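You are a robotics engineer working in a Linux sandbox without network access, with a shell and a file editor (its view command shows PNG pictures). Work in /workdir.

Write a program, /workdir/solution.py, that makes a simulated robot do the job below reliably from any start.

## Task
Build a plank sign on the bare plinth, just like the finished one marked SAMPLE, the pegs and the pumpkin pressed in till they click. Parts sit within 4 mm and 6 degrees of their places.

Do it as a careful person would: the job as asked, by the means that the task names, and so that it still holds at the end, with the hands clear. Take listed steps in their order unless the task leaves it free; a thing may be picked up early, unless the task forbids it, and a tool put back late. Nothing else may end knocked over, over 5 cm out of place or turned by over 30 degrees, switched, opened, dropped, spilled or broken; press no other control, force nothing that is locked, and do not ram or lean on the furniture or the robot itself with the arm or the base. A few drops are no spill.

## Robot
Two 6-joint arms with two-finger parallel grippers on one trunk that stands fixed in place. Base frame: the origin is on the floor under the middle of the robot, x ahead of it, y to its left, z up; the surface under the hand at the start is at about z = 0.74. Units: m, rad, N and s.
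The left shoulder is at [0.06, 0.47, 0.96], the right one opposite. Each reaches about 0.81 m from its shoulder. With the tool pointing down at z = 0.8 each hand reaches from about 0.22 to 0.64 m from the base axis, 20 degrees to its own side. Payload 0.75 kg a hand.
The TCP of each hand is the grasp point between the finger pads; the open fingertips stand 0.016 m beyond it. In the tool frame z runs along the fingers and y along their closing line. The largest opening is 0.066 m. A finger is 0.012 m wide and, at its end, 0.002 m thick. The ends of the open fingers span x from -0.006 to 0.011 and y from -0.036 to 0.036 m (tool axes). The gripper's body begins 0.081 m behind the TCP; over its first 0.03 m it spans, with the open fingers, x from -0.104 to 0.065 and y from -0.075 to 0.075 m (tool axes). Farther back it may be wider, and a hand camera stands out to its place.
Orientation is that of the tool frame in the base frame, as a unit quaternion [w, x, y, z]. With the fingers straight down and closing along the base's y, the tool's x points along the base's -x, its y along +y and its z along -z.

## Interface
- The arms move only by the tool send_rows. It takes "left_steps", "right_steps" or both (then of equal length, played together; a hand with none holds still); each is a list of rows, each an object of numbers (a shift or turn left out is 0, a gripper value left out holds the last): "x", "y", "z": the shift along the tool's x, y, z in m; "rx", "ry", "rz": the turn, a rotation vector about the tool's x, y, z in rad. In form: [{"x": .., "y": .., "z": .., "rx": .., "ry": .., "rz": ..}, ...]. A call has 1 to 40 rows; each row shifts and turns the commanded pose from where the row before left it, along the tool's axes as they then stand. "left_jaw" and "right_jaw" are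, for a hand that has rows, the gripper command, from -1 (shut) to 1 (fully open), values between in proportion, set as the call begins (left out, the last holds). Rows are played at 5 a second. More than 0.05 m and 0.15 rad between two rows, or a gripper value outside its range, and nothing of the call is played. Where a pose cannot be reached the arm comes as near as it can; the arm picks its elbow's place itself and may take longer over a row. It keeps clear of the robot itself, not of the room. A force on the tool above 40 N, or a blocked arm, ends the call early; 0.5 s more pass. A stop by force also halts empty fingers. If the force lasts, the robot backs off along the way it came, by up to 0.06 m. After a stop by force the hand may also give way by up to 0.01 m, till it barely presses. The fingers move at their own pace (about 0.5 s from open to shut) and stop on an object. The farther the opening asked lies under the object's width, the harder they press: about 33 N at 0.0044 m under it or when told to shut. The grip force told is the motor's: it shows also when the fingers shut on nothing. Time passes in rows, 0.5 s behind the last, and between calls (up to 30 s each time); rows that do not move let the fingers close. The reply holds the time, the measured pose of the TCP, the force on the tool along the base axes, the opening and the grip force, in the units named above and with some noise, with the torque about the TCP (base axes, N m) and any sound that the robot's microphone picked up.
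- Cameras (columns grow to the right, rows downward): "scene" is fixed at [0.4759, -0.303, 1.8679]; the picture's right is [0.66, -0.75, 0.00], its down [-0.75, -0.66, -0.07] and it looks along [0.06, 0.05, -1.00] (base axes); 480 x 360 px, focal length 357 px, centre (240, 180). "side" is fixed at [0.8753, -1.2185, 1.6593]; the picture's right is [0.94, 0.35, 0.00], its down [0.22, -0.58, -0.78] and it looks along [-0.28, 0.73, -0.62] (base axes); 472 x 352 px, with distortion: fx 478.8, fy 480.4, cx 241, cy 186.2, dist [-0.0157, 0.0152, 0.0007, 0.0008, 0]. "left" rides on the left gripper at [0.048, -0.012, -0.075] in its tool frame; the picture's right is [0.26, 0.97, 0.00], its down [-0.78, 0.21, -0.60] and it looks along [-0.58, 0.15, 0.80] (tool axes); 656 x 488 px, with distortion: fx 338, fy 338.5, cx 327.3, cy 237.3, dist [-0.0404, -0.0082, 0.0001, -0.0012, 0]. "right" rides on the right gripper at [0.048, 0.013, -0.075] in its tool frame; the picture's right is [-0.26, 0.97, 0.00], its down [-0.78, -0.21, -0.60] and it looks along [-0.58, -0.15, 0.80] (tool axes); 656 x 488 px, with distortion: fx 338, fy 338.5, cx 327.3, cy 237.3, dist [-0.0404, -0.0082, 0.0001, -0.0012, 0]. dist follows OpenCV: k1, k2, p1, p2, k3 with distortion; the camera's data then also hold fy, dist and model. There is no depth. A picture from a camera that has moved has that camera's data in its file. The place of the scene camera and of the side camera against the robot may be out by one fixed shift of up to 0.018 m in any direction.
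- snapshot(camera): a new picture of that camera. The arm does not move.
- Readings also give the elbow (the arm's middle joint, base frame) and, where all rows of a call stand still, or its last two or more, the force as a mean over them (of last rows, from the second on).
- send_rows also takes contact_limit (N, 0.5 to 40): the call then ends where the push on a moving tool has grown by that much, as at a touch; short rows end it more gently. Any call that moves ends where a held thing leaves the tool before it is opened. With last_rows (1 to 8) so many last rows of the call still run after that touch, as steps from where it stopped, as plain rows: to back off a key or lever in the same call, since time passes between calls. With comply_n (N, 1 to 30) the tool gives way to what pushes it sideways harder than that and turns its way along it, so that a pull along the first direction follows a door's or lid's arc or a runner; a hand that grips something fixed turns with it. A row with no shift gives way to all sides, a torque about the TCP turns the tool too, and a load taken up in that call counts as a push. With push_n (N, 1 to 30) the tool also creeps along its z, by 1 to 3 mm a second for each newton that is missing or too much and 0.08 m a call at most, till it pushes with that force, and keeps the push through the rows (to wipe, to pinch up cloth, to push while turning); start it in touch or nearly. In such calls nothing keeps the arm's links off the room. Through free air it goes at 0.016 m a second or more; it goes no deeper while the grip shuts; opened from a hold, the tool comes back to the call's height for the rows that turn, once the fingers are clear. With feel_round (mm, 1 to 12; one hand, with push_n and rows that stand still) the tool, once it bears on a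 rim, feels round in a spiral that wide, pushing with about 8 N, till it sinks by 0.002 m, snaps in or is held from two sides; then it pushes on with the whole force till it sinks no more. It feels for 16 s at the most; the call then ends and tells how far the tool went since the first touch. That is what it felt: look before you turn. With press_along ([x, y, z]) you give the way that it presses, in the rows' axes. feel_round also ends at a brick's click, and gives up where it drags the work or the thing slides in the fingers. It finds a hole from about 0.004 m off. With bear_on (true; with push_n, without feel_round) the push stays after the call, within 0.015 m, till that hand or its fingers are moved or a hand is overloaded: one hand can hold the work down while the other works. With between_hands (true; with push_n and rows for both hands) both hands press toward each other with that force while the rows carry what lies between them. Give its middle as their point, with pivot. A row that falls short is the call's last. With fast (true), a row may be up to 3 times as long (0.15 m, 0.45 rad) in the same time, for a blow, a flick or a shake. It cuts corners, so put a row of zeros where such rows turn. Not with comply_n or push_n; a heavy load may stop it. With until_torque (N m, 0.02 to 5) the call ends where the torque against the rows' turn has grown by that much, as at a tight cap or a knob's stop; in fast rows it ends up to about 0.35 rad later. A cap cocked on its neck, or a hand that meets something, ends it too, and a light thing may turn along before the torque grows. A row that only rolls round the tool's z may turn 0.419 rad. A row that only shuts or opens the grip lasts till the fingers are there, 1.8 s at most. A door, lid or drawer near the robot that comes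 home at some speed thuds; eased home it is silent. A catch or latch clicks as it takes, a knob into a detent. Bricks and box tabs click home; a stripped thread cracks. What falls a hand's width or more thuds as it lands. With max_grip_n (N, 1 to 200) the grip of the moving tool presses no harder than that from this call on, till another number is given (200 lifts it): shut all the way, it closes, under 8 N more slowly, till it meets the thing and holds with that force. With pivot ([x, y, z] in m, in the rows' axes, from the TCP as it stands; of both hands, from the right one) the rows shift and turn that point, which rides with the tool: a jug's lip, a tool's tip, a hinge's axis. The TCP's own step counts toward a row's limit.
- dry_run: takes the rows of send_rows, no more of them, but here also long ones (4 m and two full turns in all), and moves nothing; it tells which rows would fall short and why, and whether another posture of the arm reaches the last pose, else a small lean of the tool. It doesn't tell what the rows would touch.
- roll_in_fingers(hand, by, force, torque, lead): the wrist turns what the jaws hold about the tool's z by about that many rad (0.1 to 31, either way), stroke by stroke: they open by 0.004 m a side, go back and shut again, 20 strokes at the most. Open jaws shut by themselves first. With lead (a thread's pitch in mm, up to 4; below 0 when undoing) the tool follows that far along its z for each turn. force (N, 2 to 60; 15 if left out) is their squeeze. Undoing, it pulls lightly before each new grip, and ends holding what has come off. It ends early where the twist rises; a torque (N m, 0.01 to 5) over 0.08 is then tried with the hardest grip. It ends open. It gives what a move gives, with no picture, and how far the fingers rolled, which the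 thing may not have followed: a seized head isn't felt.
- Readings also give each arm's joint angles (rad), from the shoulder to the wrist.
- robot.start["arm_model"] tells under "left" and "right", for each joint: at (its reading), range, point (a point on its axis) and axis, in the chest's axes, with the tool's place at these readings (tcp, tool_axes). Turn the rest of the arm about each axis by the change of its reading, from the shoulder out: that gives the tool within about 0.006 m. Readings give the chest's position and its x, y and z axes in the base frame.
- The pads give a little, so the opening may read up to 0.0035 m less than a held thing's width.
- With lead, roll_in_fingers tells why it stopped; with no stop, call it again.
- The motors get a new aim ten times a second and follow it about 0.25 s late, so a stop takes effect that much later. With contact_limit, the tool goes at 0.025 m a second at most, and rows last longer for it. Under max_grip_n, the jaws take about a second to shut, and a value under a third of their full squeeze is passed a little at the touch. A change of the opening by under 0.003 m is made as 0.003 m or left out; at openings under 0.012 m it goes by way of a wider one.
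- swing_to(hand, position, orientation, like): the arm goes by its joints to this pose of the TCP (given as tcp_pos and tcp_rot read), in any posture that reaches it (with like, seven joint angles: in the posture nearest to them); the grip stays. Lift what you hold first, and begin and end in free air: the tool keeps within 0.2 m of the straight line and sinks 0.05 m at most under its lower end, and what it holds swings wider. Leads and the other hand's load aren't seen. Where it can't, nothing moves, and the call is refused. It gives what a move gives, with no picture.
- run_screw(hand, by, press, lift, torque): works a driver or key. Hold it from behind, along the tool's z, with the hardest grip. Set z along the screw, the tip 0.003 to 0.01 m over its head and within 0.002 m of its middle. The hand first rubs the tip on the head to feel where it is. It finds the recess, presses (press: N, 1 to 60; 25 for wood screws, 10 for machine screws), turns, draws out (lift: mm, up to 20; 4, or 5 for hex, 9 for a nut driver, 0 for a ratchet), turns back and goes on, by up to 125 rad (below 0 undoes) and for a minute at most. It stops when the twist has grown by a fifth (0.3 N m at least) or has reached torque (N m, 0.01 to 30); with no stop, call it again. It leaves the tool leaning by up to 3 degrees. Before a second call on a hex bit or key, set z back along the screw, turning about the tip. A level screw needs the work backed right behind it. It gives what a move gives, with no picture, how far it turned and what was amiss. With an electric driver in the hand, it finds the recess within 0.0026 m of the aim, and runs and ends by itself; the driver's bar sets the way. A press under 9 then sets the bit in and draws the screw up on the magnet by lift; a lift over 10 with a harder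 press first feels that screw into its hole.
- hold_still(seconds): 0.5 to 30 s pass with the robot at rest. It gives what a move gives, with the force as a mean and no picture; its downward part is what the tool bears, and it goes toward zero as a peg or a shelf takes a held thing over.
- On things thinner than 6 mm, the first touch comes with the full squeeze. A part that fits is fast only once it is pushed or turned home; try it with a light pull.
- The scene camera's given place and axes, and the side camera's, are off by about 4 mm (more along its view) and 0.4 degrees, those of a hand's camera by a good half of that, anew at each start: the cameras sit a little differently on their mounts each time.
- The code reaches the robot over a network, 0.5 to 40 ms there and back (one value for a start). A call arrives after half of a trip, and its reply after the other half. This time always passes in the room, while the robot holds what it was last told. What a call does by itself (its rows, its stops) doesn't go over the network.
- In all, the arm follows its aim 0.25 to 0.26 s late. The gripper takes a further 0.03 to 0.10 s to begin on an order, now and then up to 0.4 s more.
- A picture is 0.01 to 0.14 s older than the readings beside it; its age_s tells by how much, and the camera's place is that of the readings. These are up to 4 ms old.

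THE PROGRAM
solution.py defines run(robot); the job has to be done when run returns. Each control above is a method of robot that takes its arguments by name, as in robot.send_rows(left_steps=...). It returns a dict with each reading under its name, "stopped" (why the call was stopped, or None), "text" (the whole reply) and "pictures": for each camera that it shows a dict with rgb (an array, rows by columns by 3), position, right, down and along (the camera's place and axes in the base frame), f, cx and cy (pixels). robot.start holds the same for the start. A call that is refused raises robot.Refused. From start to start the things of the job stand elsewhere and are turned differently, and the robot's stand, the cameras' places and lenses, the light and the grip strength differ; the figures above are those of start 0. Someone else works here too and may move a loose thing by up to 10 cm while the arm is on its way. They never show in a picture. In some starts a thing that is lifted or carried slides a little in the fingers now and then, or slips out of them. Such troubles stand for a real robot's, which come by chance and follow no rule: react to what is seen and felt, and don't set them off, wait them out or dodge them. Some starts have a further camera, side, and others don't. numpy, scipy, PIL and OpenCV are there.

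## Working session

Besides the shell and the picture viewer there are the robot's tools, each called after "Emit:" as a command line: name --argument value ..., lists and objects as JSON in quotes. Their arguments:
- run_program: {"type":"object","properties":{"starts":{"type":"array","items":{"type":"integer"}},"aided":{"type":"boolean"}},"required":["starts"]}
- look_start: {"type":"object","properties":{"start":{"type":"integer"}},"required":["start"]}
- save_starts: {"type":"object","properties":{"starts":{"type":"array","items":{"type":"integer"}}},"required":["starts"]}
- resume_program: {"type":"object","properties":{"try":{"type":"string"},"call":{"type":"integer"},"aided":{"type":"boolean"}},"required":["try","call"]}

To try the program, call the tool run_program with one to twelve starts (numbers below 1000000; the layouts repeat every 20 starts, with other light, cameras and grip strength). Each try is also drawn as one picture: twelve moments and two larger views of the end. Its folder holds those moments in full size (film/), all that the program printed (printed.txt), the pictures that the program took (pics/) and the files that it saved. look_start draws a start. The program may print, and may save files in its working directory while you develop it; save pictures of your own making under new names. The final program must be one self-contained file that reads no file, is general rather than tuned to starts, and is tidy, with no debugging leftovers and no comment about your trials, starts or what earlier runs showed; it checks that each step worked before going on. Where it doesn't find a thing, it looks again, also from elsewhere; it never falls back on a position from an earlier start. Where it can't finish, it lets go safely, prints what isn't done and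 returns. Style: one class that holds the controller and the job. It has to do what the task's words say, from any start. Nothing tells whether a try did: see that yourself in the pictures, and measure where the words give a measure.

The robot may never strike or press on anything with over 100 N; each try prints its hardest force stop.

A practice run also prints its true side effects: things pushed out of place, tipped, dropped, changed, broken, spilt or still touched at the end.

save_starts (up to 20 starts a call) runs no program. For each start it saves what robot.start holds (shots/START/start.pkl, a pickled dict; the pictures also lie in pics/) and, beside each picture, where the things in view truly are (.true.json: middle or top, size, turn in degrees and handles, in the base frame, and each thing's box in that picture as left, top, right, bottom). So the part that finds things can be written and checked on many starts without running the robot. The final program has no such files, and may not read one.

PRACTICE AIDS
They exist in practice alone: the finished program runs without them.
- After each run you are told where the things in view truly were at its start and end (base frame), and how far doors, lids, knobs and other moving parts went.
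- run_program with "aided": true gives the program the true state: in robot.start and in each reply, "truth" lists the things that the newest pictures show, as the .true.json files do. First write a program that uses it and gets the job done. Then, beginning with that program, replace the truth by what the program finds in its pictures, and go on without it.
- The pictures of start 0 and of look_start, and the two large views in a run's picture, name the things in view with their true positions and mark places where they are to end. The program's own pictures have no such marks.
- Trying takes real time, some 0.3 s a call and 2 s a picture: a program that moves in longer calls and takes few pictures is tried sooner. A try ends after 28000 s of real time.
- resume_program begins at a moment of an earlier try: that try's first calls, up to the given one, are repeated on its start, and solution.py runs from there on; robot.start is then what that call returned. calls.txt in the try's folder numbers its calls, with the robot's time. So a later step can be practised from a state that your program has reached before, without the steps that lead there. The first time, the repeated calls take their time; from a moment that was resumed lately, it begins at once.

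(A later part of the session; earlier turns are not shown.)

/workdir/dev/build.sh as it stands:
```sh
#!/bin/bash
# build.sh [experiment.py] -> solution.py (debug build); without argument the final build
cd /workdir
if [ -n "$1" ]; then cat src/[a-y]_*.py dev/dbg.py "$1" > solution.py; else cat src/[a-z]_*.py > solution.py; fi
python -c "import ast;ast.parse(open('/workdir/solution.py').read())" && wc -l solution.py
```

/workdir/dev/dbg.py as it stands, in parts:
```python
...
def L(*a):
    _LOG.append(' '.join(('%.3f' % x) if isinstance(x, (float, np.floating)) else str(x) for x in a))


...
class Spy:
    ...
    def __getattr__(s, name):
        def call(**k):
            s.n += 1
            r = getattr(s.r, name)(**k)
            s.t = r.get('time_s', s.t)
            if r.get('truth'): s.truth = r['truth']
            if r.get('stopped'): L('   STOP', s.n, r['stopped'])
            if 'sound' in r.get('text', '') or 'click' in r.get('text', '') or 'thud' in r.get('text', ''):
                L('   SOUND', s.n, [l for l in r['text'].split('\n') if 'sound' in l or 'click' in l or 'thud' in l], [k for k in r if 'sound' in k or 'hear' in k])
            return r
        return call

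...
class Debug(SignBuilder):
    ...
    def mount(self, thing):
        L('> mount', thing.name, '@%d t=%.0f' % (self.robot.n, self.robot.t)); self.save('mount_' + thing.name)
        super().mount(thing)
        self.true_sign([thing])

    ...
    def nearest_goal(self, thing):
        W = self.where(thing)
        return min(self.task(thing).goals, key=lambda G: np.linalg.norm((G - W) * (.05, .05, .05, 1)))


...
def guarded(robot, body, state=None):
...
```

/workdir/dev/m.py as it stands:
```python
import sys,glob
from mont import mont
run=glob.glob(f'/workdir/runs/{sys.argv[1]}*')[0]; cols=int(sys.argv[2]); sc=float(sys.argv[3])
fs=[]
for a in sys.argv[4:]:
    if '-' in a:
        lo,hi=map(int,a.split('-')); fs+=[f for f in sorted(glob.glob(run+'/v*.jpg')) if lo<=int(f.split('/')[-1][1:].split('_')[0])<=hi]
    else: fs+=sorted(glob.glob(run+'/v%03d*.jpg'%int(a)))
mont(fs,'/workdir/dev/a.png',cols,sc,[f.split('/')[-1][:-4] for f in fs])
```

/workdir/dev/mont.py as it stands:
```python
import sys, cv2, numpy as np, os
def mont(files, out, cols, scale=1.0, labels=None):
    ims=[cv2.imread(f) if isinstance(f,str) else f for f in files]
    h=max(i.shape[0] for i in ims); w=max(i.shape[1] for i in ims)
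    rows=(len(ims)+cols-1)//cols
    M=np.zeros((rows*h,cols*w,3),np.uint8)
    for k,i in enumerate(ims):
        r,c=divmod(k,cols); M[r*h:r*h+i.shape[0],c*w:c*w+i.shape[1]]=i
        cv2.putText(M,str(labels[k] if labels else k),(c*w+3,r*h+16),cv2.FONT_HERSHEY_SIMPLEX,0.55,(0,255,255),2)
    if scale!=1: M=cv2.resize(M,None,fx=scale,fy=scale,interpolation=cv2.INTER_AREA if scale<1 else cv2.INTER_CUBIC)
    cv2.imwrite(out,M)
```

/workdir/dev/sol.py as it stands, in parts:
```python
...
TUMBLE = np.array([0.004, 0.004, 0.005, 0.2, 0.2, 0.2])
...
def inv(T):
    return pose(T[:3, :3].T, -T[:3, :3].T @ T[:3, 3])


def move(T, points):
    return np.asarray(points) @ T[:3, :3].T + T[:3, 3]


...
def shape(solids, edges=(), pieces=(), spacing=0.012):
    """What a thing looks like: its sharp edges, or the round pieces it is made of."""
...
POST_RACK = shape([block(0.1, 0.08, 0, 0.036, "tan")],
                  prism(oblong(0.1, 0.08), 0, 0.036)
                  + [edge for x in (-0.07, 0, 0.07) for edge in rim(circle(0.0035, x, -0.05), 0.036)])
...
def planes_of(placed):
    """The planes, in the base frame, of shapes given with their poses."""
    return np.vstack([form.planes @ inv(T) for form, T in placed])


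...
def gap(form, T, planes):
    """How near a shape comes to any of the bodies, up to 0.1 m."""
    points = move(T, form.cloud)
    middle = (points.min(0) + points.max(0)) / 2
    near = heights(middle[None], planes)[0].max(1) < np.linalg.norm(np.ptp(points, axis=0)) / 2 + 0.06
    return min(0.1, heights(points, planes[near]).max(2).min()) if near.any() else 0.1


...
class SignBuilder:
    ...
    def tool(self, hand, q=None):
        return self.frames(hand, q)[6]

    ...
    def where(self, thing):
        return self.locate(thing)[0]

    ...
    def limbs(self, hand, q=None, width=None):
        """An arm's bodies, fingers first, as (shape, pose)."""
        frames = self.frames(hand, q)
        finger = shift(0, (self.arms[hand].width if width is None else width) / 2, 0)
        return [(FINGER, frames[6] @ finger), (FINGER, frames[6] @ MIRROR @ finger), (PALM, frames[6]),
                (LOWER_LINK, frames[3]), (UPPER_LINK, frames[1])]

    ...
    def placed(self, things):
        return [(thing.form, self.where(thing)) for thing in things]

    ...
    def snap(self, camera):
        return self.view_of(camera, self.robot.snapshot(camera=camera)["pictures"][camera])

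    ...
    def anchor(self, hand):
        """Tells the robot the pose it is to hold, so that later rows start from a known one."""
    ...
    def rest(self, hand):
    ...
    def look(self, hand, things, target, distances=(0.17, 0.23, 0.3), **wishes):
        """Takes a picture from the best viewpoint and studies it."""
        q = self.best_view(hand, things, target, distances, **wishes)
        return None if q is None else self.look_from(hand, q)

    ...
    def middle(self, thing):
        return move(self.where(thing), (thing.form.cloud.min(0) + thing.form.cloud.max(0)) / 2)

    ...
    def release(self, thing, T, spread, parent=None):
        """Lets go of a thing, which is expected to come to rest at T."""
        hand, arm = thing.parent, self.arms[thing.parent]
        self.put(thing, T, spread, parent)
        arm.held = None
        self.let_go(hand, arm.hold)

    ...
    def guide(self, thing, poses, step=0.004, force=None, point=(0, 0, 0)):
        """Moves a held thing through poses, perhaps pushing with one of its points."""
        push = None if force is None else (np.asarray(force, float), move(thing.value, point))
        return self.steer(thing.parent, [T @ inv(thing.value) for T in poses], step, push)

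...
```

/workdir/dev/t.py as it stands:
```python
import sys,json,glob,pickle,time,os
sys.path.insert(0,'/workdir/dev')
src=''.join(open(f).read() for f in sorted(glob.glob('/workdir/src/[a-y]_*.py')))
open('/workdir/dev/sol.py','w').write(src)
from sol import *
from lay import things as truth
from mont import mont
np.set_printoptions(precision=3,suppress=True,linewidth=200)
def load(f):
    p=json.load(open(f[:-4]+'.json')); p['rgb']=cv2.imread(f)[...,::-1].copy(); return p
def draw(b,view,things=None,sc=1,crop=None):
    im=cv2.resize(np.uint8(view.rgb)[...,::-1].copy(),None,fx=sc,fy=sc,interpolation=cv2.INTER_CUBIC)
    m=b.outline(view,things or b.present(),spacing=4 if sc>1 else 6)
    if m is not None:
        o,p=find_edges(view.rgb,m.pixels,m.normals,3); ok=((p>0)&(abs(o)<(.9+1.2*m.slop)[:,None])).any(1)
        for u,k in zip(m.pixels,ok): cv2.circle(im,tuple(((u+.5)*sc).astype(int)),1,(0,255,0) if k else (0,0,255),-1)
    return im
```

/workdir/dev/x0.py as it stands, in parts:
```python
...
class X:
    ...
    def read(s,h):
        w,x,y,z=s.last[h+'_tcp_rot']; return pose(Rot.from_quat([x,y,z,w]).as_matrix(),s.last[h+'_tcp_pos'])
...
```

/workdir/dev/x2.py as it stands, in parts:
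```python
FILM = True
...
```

View /workdir/dev/a.png

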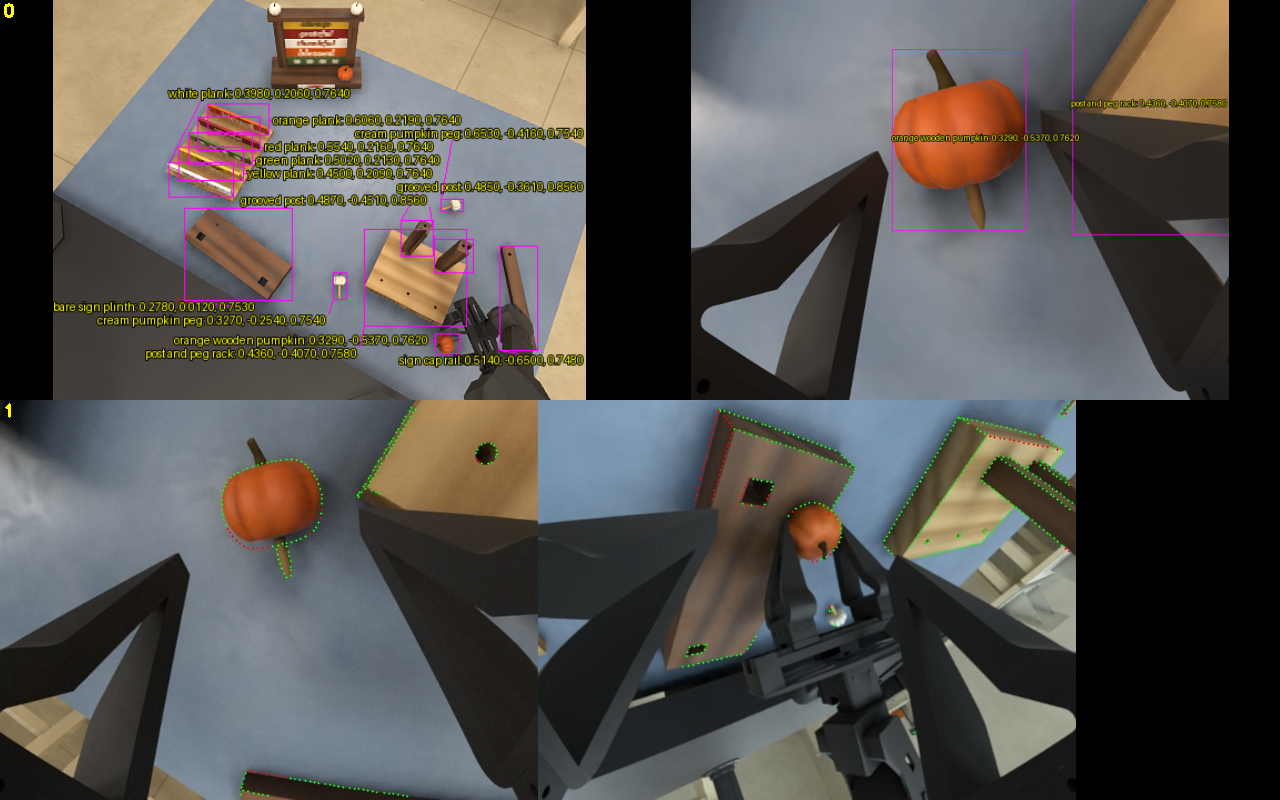

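```bash
cd /workdir && cat > dev/ck.py <<'E'
from t import *
import sol
FORMS={k:v for k,v in vars(sol).items() if isinstance(v,Record) and hasattr(v,'cloud')}
class U(pickle.Unpickler):
    def persistent_load(s,k): return FORMS[k]
def ck(f,cls=SignBuilder):
    b=object.__new__(cls); vars(b).update(U(open(glob.glob('/workdir/runs/'+f+'*')[0],'rb')).load()); return b
E
cd dev; python - <<'E'
from ck import *
b=ck('011_start26/ck_084'); pl=planes_of(b.placed([b.post_rack]))
for sp in(.012,.002):
    print([round(gap(shape(f.solids,spacing=sp),T,pl)*1e3,1) for f,T in b.limbs('right')[:3]])
T=b.tool('right'); print(T[:3,3],b.arms['right'].width, move(inv(T)@b.where(b.post_rack),POST_RACK.solids[0].points)*1e3)
E
cd ..; cat > dev/x3.py <<'E'

def run(robot):
    def body(b):
        t = b.pumpkin
        def show():
            b.draw(b.snap('left'))
            T = b.robot.truth; T = T.get('things', []) if isinstance(T, dict) else T
            L([(x['centre'], x['tilt'], x['foot_top_z']) for x in T if 'orange wooden' in x['name'] or 'bare' in x['name']], b.reading.get('heard'))
        goal = b.nearest_goal(t)
        b.arms['right'].aim = b.arms['right'].sent = b.arms['right'].q; b.anchor('right')
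        show()
        for f in (1, 3, 6, 9, 12, 15, 18, 20, 22, 1):
            b.guide(t, [goal], .003, -f * Z); show()
        b.release(t, goal, TUMBLE / 10, b.plinth); show()
        b.rest('right')
        for d in (.12,):
            for k in range(3):
                v = b.look('left', [t], b.middle(t), (d, d + .03), unlike=v if k else None); show()
    guarded(robot, body, '/workdir/runs/011_start39/ck_100_end.pkl')
E
dev/build.sh dev/x3.py
```

```text
[np.float32(4.4), np.float32(48.8), np.float32(43.4)]
[np.float32(0.5), np.float32(47.9), np.float32(43.4)]
[ 0.332 -0.551  0.77 ] 0.0597 [[ 134.128  179.116   76.924]
 [ 148.459  176.471   44.005]
 [  37.488  295.794   25.477]
 [  51.818  293.149   -7.442]
 [  -3.961   43.055   27.742]
 [  10.37    40.41    -5.176]
 [-100.602  159.734  -23.704]
 [ -86.271  157.088  -56.623]]
2009 solution.py
```

Emit:
resume_program --try "011_start39" --call 93 --aided true

```text
start 39: the program ran to its end; ended at 271 s after 35 calls; force stops 0; side effects: ps rail on the floor; picture: runs/012_start39/film.png
truly, at the start (base frame, m): bare sign plinth middle [0.553, 0.012, 0.753], turned -90.0 degrees; grooved post middle [0.516, -0.232, 0.856], turned -175.0 degrees; grooved post middle [0.523, -0.322, 0.856], turned -85.0 degrees; green plank middle [0.41, 0.298, 0.764], turned -82.0 degrees; orange plank middle [0.513, 0.313, 0.764], turned -82.0 degrees; white plank middle [0.307, 0.283, 0.764], turned -82.0 degrees; red plank middle [0.462, 0.305, 0.764], turned -82.0 degrees; yellow plank middle [0.359, 0.29, 0.764], turned -82.0 degrees; sign cap rail middle [0.38, 0.004, 0.748], turned -55.0 degrees; cream pumpkin peg middle [0.615, -0.349, 0.754], turned -93.0 degrees; cream pumpkin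 peg middle [0.248, -0.165, 0.754], turned 78.0 degrees; orange wooden pumpkin middle [0.279, -0.059, 0.762], turned 20.0 degrees; post and peg rack middle [0.47, -0.281, 0.758], turned -85.0 degrees; plank rack middle [0.41, 0.298, 0.746], turned -82.0 degrees
truly, at the end (base frame, m): bare sign plinth middle [0.366, 0.017, 0.753], turned -9.0 degrees; grooved post middle [0.516, -0.232, 0.856], turned -175.0 degrees; grooved post middle [0.523, -0.322, 0.856], turned -85.0 degrees; green plank middle [0.41, 0.298, 0.764], turned -82.0 degrees; orange plank middle [0.513, 0.313, 0.764], turned -82.0 degrees; white plank middle [0.307, 0.283, 0.764], turned -82.0 degrees; red plank middle [0.462, 0.305, 0.764], turned -82.0 degrees; yellow plank middle [0.359, 0.29, 0.764], turned -82.0 degrees; sign cap rail middle [0.341, 0.962, 0.008], turned 86.0 degrees; cream pumpkin peg middle [0.615, -0.349, 0.754], turned -93.0 degrees; cream pumpkin peg middle [0.248, -0.165, 0.754], turned 78.0 degrees; orange wooden pumpkin middle [0.446, -0.023, 0.779], turned 111.0 degrees; plank rack middle [0.41, 0.298, 0.746], turned -82.0 degrees; post and peg rack middle [0.47, -0.281, 0.758], turned -85.0 degrees
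calls 135 sim 271 real 88 cpu 5
```

```bash
cd /workdir && cat runs/012_start39/log.txt | cut -c1-200; python - <<'E'
import cv2,sys,glob
sys.path.insert(0,'dev')
from mont import mont
fs=sorted(glob.glob('runs/012_start39/pics/*left.png'))[-6::2]
mont(fs,'dev/a.png',3,.7)
E
```

```text
[([0.367, 0.017, 0.753], 0, [0.74, 0.766]), ([0.447, -0.021, 0.786], 3, [0.753, 0.819])] snap
  guide 103 f [ 0. -0. -1.] miss [0.4 0.2 2.3] rot [ 0.2 -0.  -0.6] F [-12 -17   9] lead [ -1  -1 -10  -3  -8  -2] w 41.8
[([0.367, 0.017, 0.753], 0, [0.74, 0.766]), ([0.447, -0.021, 0.779], 2, [0.747, 0.811])] snap
  guide 105 f [ 0. -0. -3.] miss [0.3 0.5 1.7] rot [ 0.2 -0.3 -0.1] F [ 3  6 11] lead [-1  4  4 11  2 -8] w 41.8
[([0.367, 0.017, 0.753], 0, [0.74, 0.766]), ([0.447, -0.021, 0.778], 2, [0.746, 0.81])] snap
  guide 107 f [ 0. -0. -6.] miss [0.1 0.4 1.9] rot [ 0.4  0.3 -0.6] F [ 0  2 11] lead [ 1 11 -4 16  5 -6] w 41.8
[([0.367, 0.017, 0.753], 0, [0.74, 0.766]), ([0.447, -0.021, 0.778], 1, [0.747, 0.81])] snap
  guide 109 f [ 0. -0. -9.] miss [-0.2  0.2  1.2] rot [ 0.5  0.2 -0.3] F [ 3  4 15] lead [ 0 18 11 22  9 -7] w 41.8
[([0.367, 0.017, 0.753], 0, [0.74, 0.766]), ([0.447, -0.021, 0.778], 1, [0.746, 0.81])] snap
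  guide 111 f [  0.  -0. -12.] miss [-0.8 -0.2  1.3] rot [ 0.1  0.7 -0.8] F [-3 -5 15] lead [ 1 22  9 17  1  2] w 41.8
[([0.367, 0.017, 0.753], 0, [0.74, 0.766]), ([0.446, -0.022, 0.778], 1, [0.747, 0.81])] snap
  guide 113 f [  0.  -0. -15.] miss [-1.3 -0.2 -0.6] rot [ 0.7  0.8 -1.1] F [14 18 17] lead [ 7 30 20 29 13 -6] w 41.4
[([0.367, 0.017, 0.753], 0, [0.74, 0.766]), ([0.447, -0.022, 0.777], 0, [0.746, 0.809])] snap
  guide 115 f [  0.  -0. -18.] miss [-1.7 -0.5 -0.8] rot [ 0.7  1.2 -1.3] F [ 0 -6 16] lead [ 8 36 11 30 17 -7] w 41.4
[([0.366, 0.017, 0.753], 0, [0.74, 0.766]), ([0.446, -0.022, 0.777], 0, [0.746, 0.809])] snap
  guide 117 f [  0.  -0. -20.] miss [-2.1 -0.7 -1.4] rot [ 0.9  1.6 -1.7] F [ 4 -1 16] lead [ 9 39 16 28 17 -8] w 41.0
[([0.366, 0.017, 0.753], 0, [0.74, 0.766]), ([0.446, -0.022, 0.777], 0, [0.746, 0.809])] snap
  guide 119 f [  0.  -0. -22.] miss [-3.1 -1.  -3.2] rot [ 1.   1.9 -1.9] F [16 21 22] lead [  9  42  32  30  16 -11] w 40.7
[([0.366, 0.016, 0.753], 0, [0.74, 0.766]), ([0.446, -0.022, 0.777], 0, [0.746, 0.809])] snap
  guide 121 f [ 0. -0. -1.] miss [-2.1 -0.6 -1.8] rot [-0.1  0.3 -0.1] F [-1  0  7] lead [ 2 -4  0 -5 -1 -4] w 40.7
[([0.366, 0.016, 0.753], 0, [0.74, 0.766]), ([0.446, -0.022, 0.779], 1, [0.747, 0.81])] pop
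> release pumpkin plinth @122 t=247
[([0.366, 0.017, 0.753], 0, [0.74, 0.766]), ([0.446, -0.023, 0.779], 0, [0.747, 0.81])] pop
  see 128 left d 0.6mm 0.2deg ok: 6 bad: []
[([0.366, 0.017, 0.753], 0, [0.74, 0.766]), ([0.446, -0.023, 0.779], 0, [0.747, 0.81])] pop
  see 131 left d 0.9mm 0.1deg ok: 7 bad: ['post']
[([0.366, 0.017, 0.753], 0, [0.74, 0.766]), ([0.446, -0.023, 0.779], 0, [0.747, 0.81])] pop
  see 134 left d 0.1mm 0.2deg ok: 6 bad: []
[([0.366, 0.017, 0.753], 0, [0.74, 0.766]), ([0.446, -0.023, 0.779], 0, [0.747, 0.81])] pop
```

View /workdir/dev/a.png

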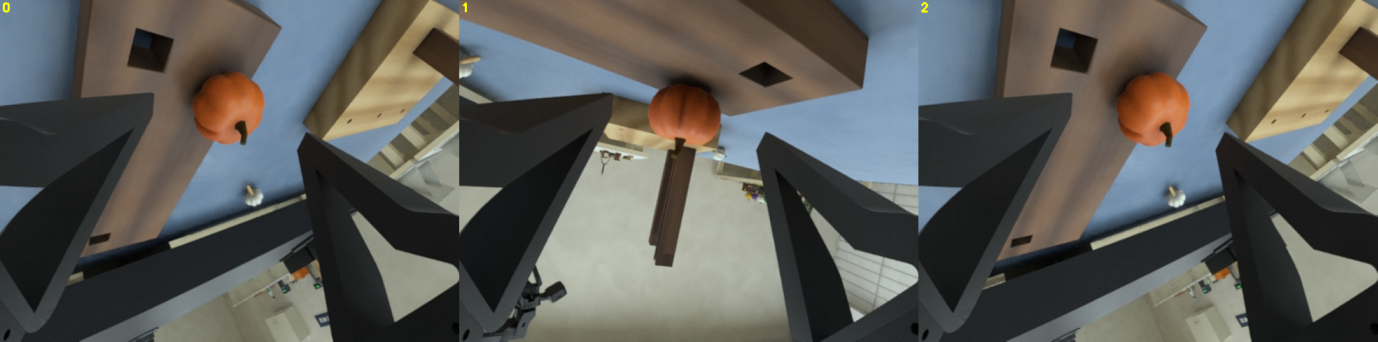

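```bash
cd /workdir && python - <<'E'
def sub(p,a,b):
    s=open(p).read(); assert a in s,(p,a); open(p,'w').write(s.replace(a,b))
s=open('dev/dbg.py').read(); i=s.index("            if 'sound' in r.get"); j=s.index("            return r\n        return call")
open('dev/dbg.py','w').write(s[:i]+"            if r.get('heard'): L('   HEARD', s.n, r['heard'])\n"+s[j:])
E
cat > dev/x3.py <<'E'

def run(robot):
    def body(b):
        t = b.pumpkin
        def show():
            b.snap('left')
            T = b.robot.truth; T = T.get('things', []) if isinstance(T, dict) else T
            L([(x['centre'], x['tilt']) for x in T if 'orange wooden' in x['name']])
        goal = b.nearest_goal(t)
        b.arms['right'].aim = b.arms['right'].sent = b.arms['right'].q; b.anchor('right')
        show()
        for f in (1, 3, 6, 9, 12, 15):
            r = b.guide(t, [goal], .003, -f * Z); show()
            if r.get('heard'): L(r['text']); break
        b.guide(t, [b.where(t)], .003, -4 * Z); show()
        b.release(t, goal, TUMBLE / 10, b.plinth); show()
        t.seated = True
        b.rail.known = False
        for p in b.posts + b.planks: b.mount(p)
    global FILM; FILM = True
    guarded(robot, body, '/workdir/runs/011_start39/ck_100_end.pkl')
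E
dev/build.sh dev/x3.py
```

```text
2010 solution.py
```

Emit:
resume_program --try "011_start39" --call 93 --aided true

```text
start 39: the program ran to its end; ended at 411 s after 117 calls; force stops 0; side effects: ps rail on the floor; ps plank is still touched; picture: runs/013_start39/film.png
truly, at the start (base frame, m): bare sign plinth middle [0.553, 0.012, 0.753], turned -90.0 degrees; grooved post middle [0.516, -0.232, 0.856], turned -175.0 degrees; grooved post middle [0.523, -0.322, 0.856], turned -85.0 degrees; green plank middle [0.41, 0.298, 0.764], turned -82.0 degrees; orange plank middle [0.513, 0.313, 0.764], turned -82.0 degrees; white plank middle [0.307, 0.283, 0.764], turned -82.0 degrees; red plank middle [0.462, 0.305, 0.764], turned -82.0 degrees; yellow plank middle [0.359, 0.29, 0.764], turned -82.0 degrees; sign cap rail middle [0.38, 0.004, 0.748], turned -55.0 degrees; cream pumpkin peg middle [0.615, -0.349, 0.754], turned -93.0 degrees; cream pumpkin peg middle [0.248, -0.165, 0.754], turned 78.0 degrees; orange wooden pumpkin middle [0.279, -0.059, 0.762], turned 20.0 degrees; post and peg rack middle [0.47, -0.281, 0.758], turned -85.0 degrees; plank rack middle [0.41, 0.298, 0.746], turned -82.0 degrees
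truly, at the end (base frame, m): bare sign plinth middle [0.366, 0.016, 0.753], turned -9.0 degrees; grooved post middle [0.272, 0.054, 0.846], turned -9.0 degrees; grooved post middle [0.469, 0.021, 0.846], turned 171.0 degrees; green plank middle [0.37, 0.035, 0.979], turned -9.0 degrees; orange plank middle [0.513, 0.313, 0.764], turned -82.0 degrees; white plank middle [0.307, 0.283, 0.764], turned -82.0 degrees; red plank middle [0.461, 0.305, 0.764], turned -82.0 degrees; yellow plank middle [0.359, 0.29, 0.764], turned -82.0 degrees; sign cap rail middle [0.341, 0.962, 0.008], turned 86.0 degrees; cream pumpkin peg middle [0.615, -0.349, 0.754], turned -93.0 degrees; cream pumpkin peg middle [0.248, -0.165, 0.754], turned 78.0 degrees; orange wooden pumpkin middle [0.446, -0.024, 0.777], turned 108.0 degrees; plank rack middle [0.41, 0.298, 0.746], turned -82.0 degrees; post and peg rack middle [0.47, -0.281, 0.758], turned -85.0 degrees
y", line 1815, in mount
    seat(thing, goal)
    ~~~~^^^^^^^^^^^^^
  File "solution.py", line 1739, in seat_plank
    self.watch(plank, self.posts, 0 * Z, shift(0, 0, max(0, depth - 0.12)) @ goal)
    ~~~~~~~~~~^^^^^^^^^^^^^^^^^^^^^^^^^^^^^^^^^^^^^^^^^^^^^^^^^^^^^^^^^^^^^^^^^^^^
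  File "solution.py", line 1925, in watch
    try: super().watch(thing, partners, point, goal)
         ~~~~~~~~~~~~~^^^^^^^^^^^^^^^^^^^^^^^^^^^^^^
  File "solution.py", line 1699, in watch
    raise Trouble(f"the {thing.name} can't be made out in the hand")
<run_path>.Trouble: the plank can't be made out in the hand

calls 217 sim 411 real 337 cpu 17
```

```bash
cd /workdir && sed '/Traceback/,$d' runs/013_start39/log.txt | cut -c1-170; ls runs/013_start39/v*.jpg | tail -5
```

```text
[([0.447, -0.022, 0.786], 3)]
  guide 103 f [ 0. -0. -1.] miss [-0.1 -0.4  2.4] rot [ 0.1 -0.2 -0.2] F [ -7 -11   7] lead [-1  3 -5  2 -2 -2] w 41.8
[([0.447, -0.022, 0.779], 2)]
  guide 106 f [ 0. -0. -3.] miss [0.2 0.1 2. ] rot [ 0.4  0.1 -0.5] F [-1 -1 13] lead [  1   5 -12   9  -1  -7] w 41.8
[([0.447, -0.021, 0.778], 2)]
  guide 109 f [ 0. -0. -6.] miss [0.1 0.1 1.9] rot [ 0.4  0.1 -0.5] F [-4 -4 12] lead [ 1 12 -8 11  2 -7] w 41.8
[([0.447, -0.021, 0.778], 2)]
  guide 112 f [ 0. -0. -9.] miss [0.  0.3 1.3] rot [ 0.5  0.3 -0.5] F [ 6  8 14] lead [ 2 18 -4 18  6 -5] w 41.8
[([0.447, -0.021, 0.778], 2)]
  guide 115 f [  0.  -0. -12.] miss [-1.  -0.1  1.3] rot [ 0.2  0.5 -0.6] F [-2 -6 15] lead [ 5 24  4 23  7 -3] w 41.8
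[([0.446, -0.022, 0.778], 1)]
   HEARD 118 snap
  guide 118 f [  0.  -0. -15.] miss [-1.3 -0.6 -0.3] rot [ 0.6  0.7 -1. ] F [10 12 18] lead [  6  31  18  33  13 -13] w 41.4
[([0.446, -0.022, 0.777], 0)]
time_s: 240.6
left_tcp_pos: [0.5044, 0.0562, 0.8669]
left_tcp_rot: [0.257, 0.961, 0.012, -0.103]
left_force: [-2.4, 1.6, 1.7]
left_wrist_torque: [-0.06, 0.01, 0.03]
left_width: 0.0659
left_gripper_force: 0.0
left_joint angles: [0.578, 0.962, 0.0, 0.766, 0.565, 1.328, -2.656]
left_elbow: [0.295, 0.3171, 1.083]
right_tcp_pos: [0.4311, -0.0113, 0.788]
right_tcp_rot: [-0.039, 0.97, 0.034, 0.237]
right_force: [10.4, 11.8, 17.6]
right_wrist_torque: [-0.26, -0.14, -0.09]
right_width: 0.0414
right_gripper_force: 31.2
right_joint angles: [1.004, 0.838, 0.0, 1.264, -0.51, 0.757, -1.885]
right_elbow: [0.201, -0.248, 1.116]
right joints allow a turn about the tool's z of: [4.887, -1.047]
chest position: [-0.0, -0.0001, 0.9599]
chest axes: [[1.0, 0.0, 0.0001], [0.0, 1.0, -0.0001], [-0.0001, 0.0001, 1.0]]
heard: snap
  guide 121 f [ 0. -0. -4.] miss [ 0.3 -0.1  0.1] rot [-0.2 -0.   0.2] F [ 3  5 10] lead [ 6  6  4 -6  2 -7] w 41.4
[([0.446, -0.022, 0.777], 0)]
> release pumpkin plinth @123 t=242
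[([0.446, -0.022, 0.777], 0)]
> mount post @126 t=245
> pick @126 t=245
  hold right cost 1.2 at [  0.   0. 125.] z [ 0.    0.26 -0.97] y [-1.  0.  0.] skew 0
  see 130 right d 0.6mm 0.1deg ok: 5 bad: []
  settle 133 tries 0 left 0.6
  settle 134 tries 0 left 0.4
  shut 135 w 24.8 grip 31.900
  see 139 right d 0.5mm 0.1deg ok: 3 bad: []
  see 140 left d 0.4mm 0.1deg ok: 7 bad: []
  watch 140 in hand [ 0.4 -0.6  0. ] mm [-0.2 -0.2  0.2] deg scatter [0.2]
  guide 141 f None miss [ 0.5 -1.8 -0.4] rot [-0.2 -0.3 -0. ] F [ 9 18 -1] lead [ -5 -44  -4  12  -1 -11] w 24.8
  settle 147 tries 6 left 1.5
  guide 148 f [ 0.  -0.  -1.5] miss [ 0.2 -1.5 -1. ] rot [-0.2 -0.  -0.1] F [2 3 5] lead [ 2 -1 -6 -6 -1  2] w 24.8
  guide 150 f [ 0.7 -0.7 -1.5] miss [ 1.2 -4.2 -0.8] rot [-0.4 -0.2  0.6] F [ 1  6 -4] lead [ -9 -38  -5 -11  -3   0] w 24.8
  guide 152 f [ 0.5 -0.5 -2.5] miss [ 3.7 -5.9 -4.5] rot [-0.9 -0.4 -0.3] F [ -8 -18  -4] lead [ -2  -4 -18   0   1  -4] w 25.2
  guide 154 f [ 0. -0. -6.] miss [ 0.2 -1.9  0.8] rot [-0.2 -0.2  0.4] F [ 4  8 14] lead [ 1 11  4  4  1 -3] w 24.8
  guide 156 f [ 0. -0. -1.] miss [0.3 1.2 0.8] rot [ 0.2 -0.  -0.2] F [-2 -4  2] lead [  1  -4 -12   4   0   0] w 24.8
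> release post plinth @157 t=293
  see 160 left d 0.1mm 0.0deg ok: 7 bad: []
  est post True [-0.2  0.6  0. ] mm [-0.1 -0.1  0.4] deg
  true grooved post [-100.   22.  106.] 0 0
> mount post @160 t=296
> pick @160 t=296
  hold right cost 1.5 at [  0.   0. 166.] z [-0.87  0.   -0.5 ] y [ 0. -1.  0.] skew 0
  see 164 right d 0.5mm 0.0deg ok: 9 bad: []
  settle 168 tries 1 left 0.8
  settle 169 tries 0 left 1.3
  shut 170 w 25.6 grip 31.800
  see 175 right d 0.0mm 0.0deg ok: 2 bad: []
  see 177 left d 0.5mm 0.1deg ok: 10 bad: []
  watch 177 in hand [ 0.5  0.1 -2.1] mm [ 0. -0.  0.] deg scatter [0.2]
  guide 178 f None miss [-2.6  0.2 -0.8] rot [-0.   0.6 -0.2] F [12 23 -1] lead [ -2 -54   7  -8  -8   9] w 25.6
  settle 184 tries 6 left 0.4
  guide 185 f [ 0.  -0.  -1.5] miss [0.4 2.1 1.2] rot [ 0.4 -0.   0.1] F [-1  1  3] lead [-1 -5 -8  0  0 -2] w 25.6
  guide 187 f [ 0.7 -0.7 -1.5] miss [ 0.9 -2.5 -2.4] rot [-0.1  0.2  0. ] F [10 22 -2] lead [ -7 -46  -6 -12   9 -17] w 25.6
  guide 189 f [ 0.5 -0.5 -2.5] miss [-0.3 -6.4 -5.5] rot [-0.3  1.  -0.7] F [ -9 -23   0] lead [  6   1 -26 -11  10  -8] w 25.6
  guide 191 f [ 0. -0. -6.] miss [-3.1 -2.4 -1.3] rot [-0.1  1.  -0.1] F [ 2  3 12] lead [ 8 11  3 21 -5  9] w 25.6
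  guide 193 f [ 0. -0. -1.] miss [-2.3 -2.7 -0.9] rot [-0.4  0.5 -0.1] F [ -7 -18   2] lead [  4  -6 -12 -10  -1  11] w 25.6
> release post plinth @194 t=350
  see 197 left d 0.2mm 0.0deg ok: 9 bad: []
  est post True [-0.4 -0.4  0.9] mm [0.1 0.1 0.3] deg
  true grooved post [101.  21. 106.] -180 0
> mount plank @197 t=353
> pick @197 t=353
  hold left cost 0.7 at [ 0.  0. 26.] z [ 0.17  0.   -0.98] y [0. 1. 0.] skew 0
  see 200 left d 0.8mm 0.1deg ok: 12 bad: []
  settle 204 tries 1 left 0.7
  settle 205 tries 0 left 0.1
  shut 206 w 6.8 grip 32.400
  see 210 left d 0.8mm 0.0deg ok: 11 bad: []
  see 213 right d 1.0mm 0.2deg ok: 9 bad: ['plank']
  see 215 right d 0.4mm 0.1deg ok: 8 bad: ['plank']
  see 217 right d 0.5mm 0.1deg ok: 9 bad: ['plank']
  watch 217 in hand [ 0.1  0.2 -3.3] mm [-0.1 -0.2 -0.1] deg scatter [4.3, 4.3]
runs/013_start39/v207_left.jpg
runs/013_start39/v210_left.jpg
runs/013_start39/v213_right.jpg
runs/013_start39/v215_right.jpg
runs/013_start39/v217_right.jpg
```

```bash
cd /workdir && python dev/m.py 013_start39 3 .75 210 213 215 217 177 190
```

```text
(no output)
```

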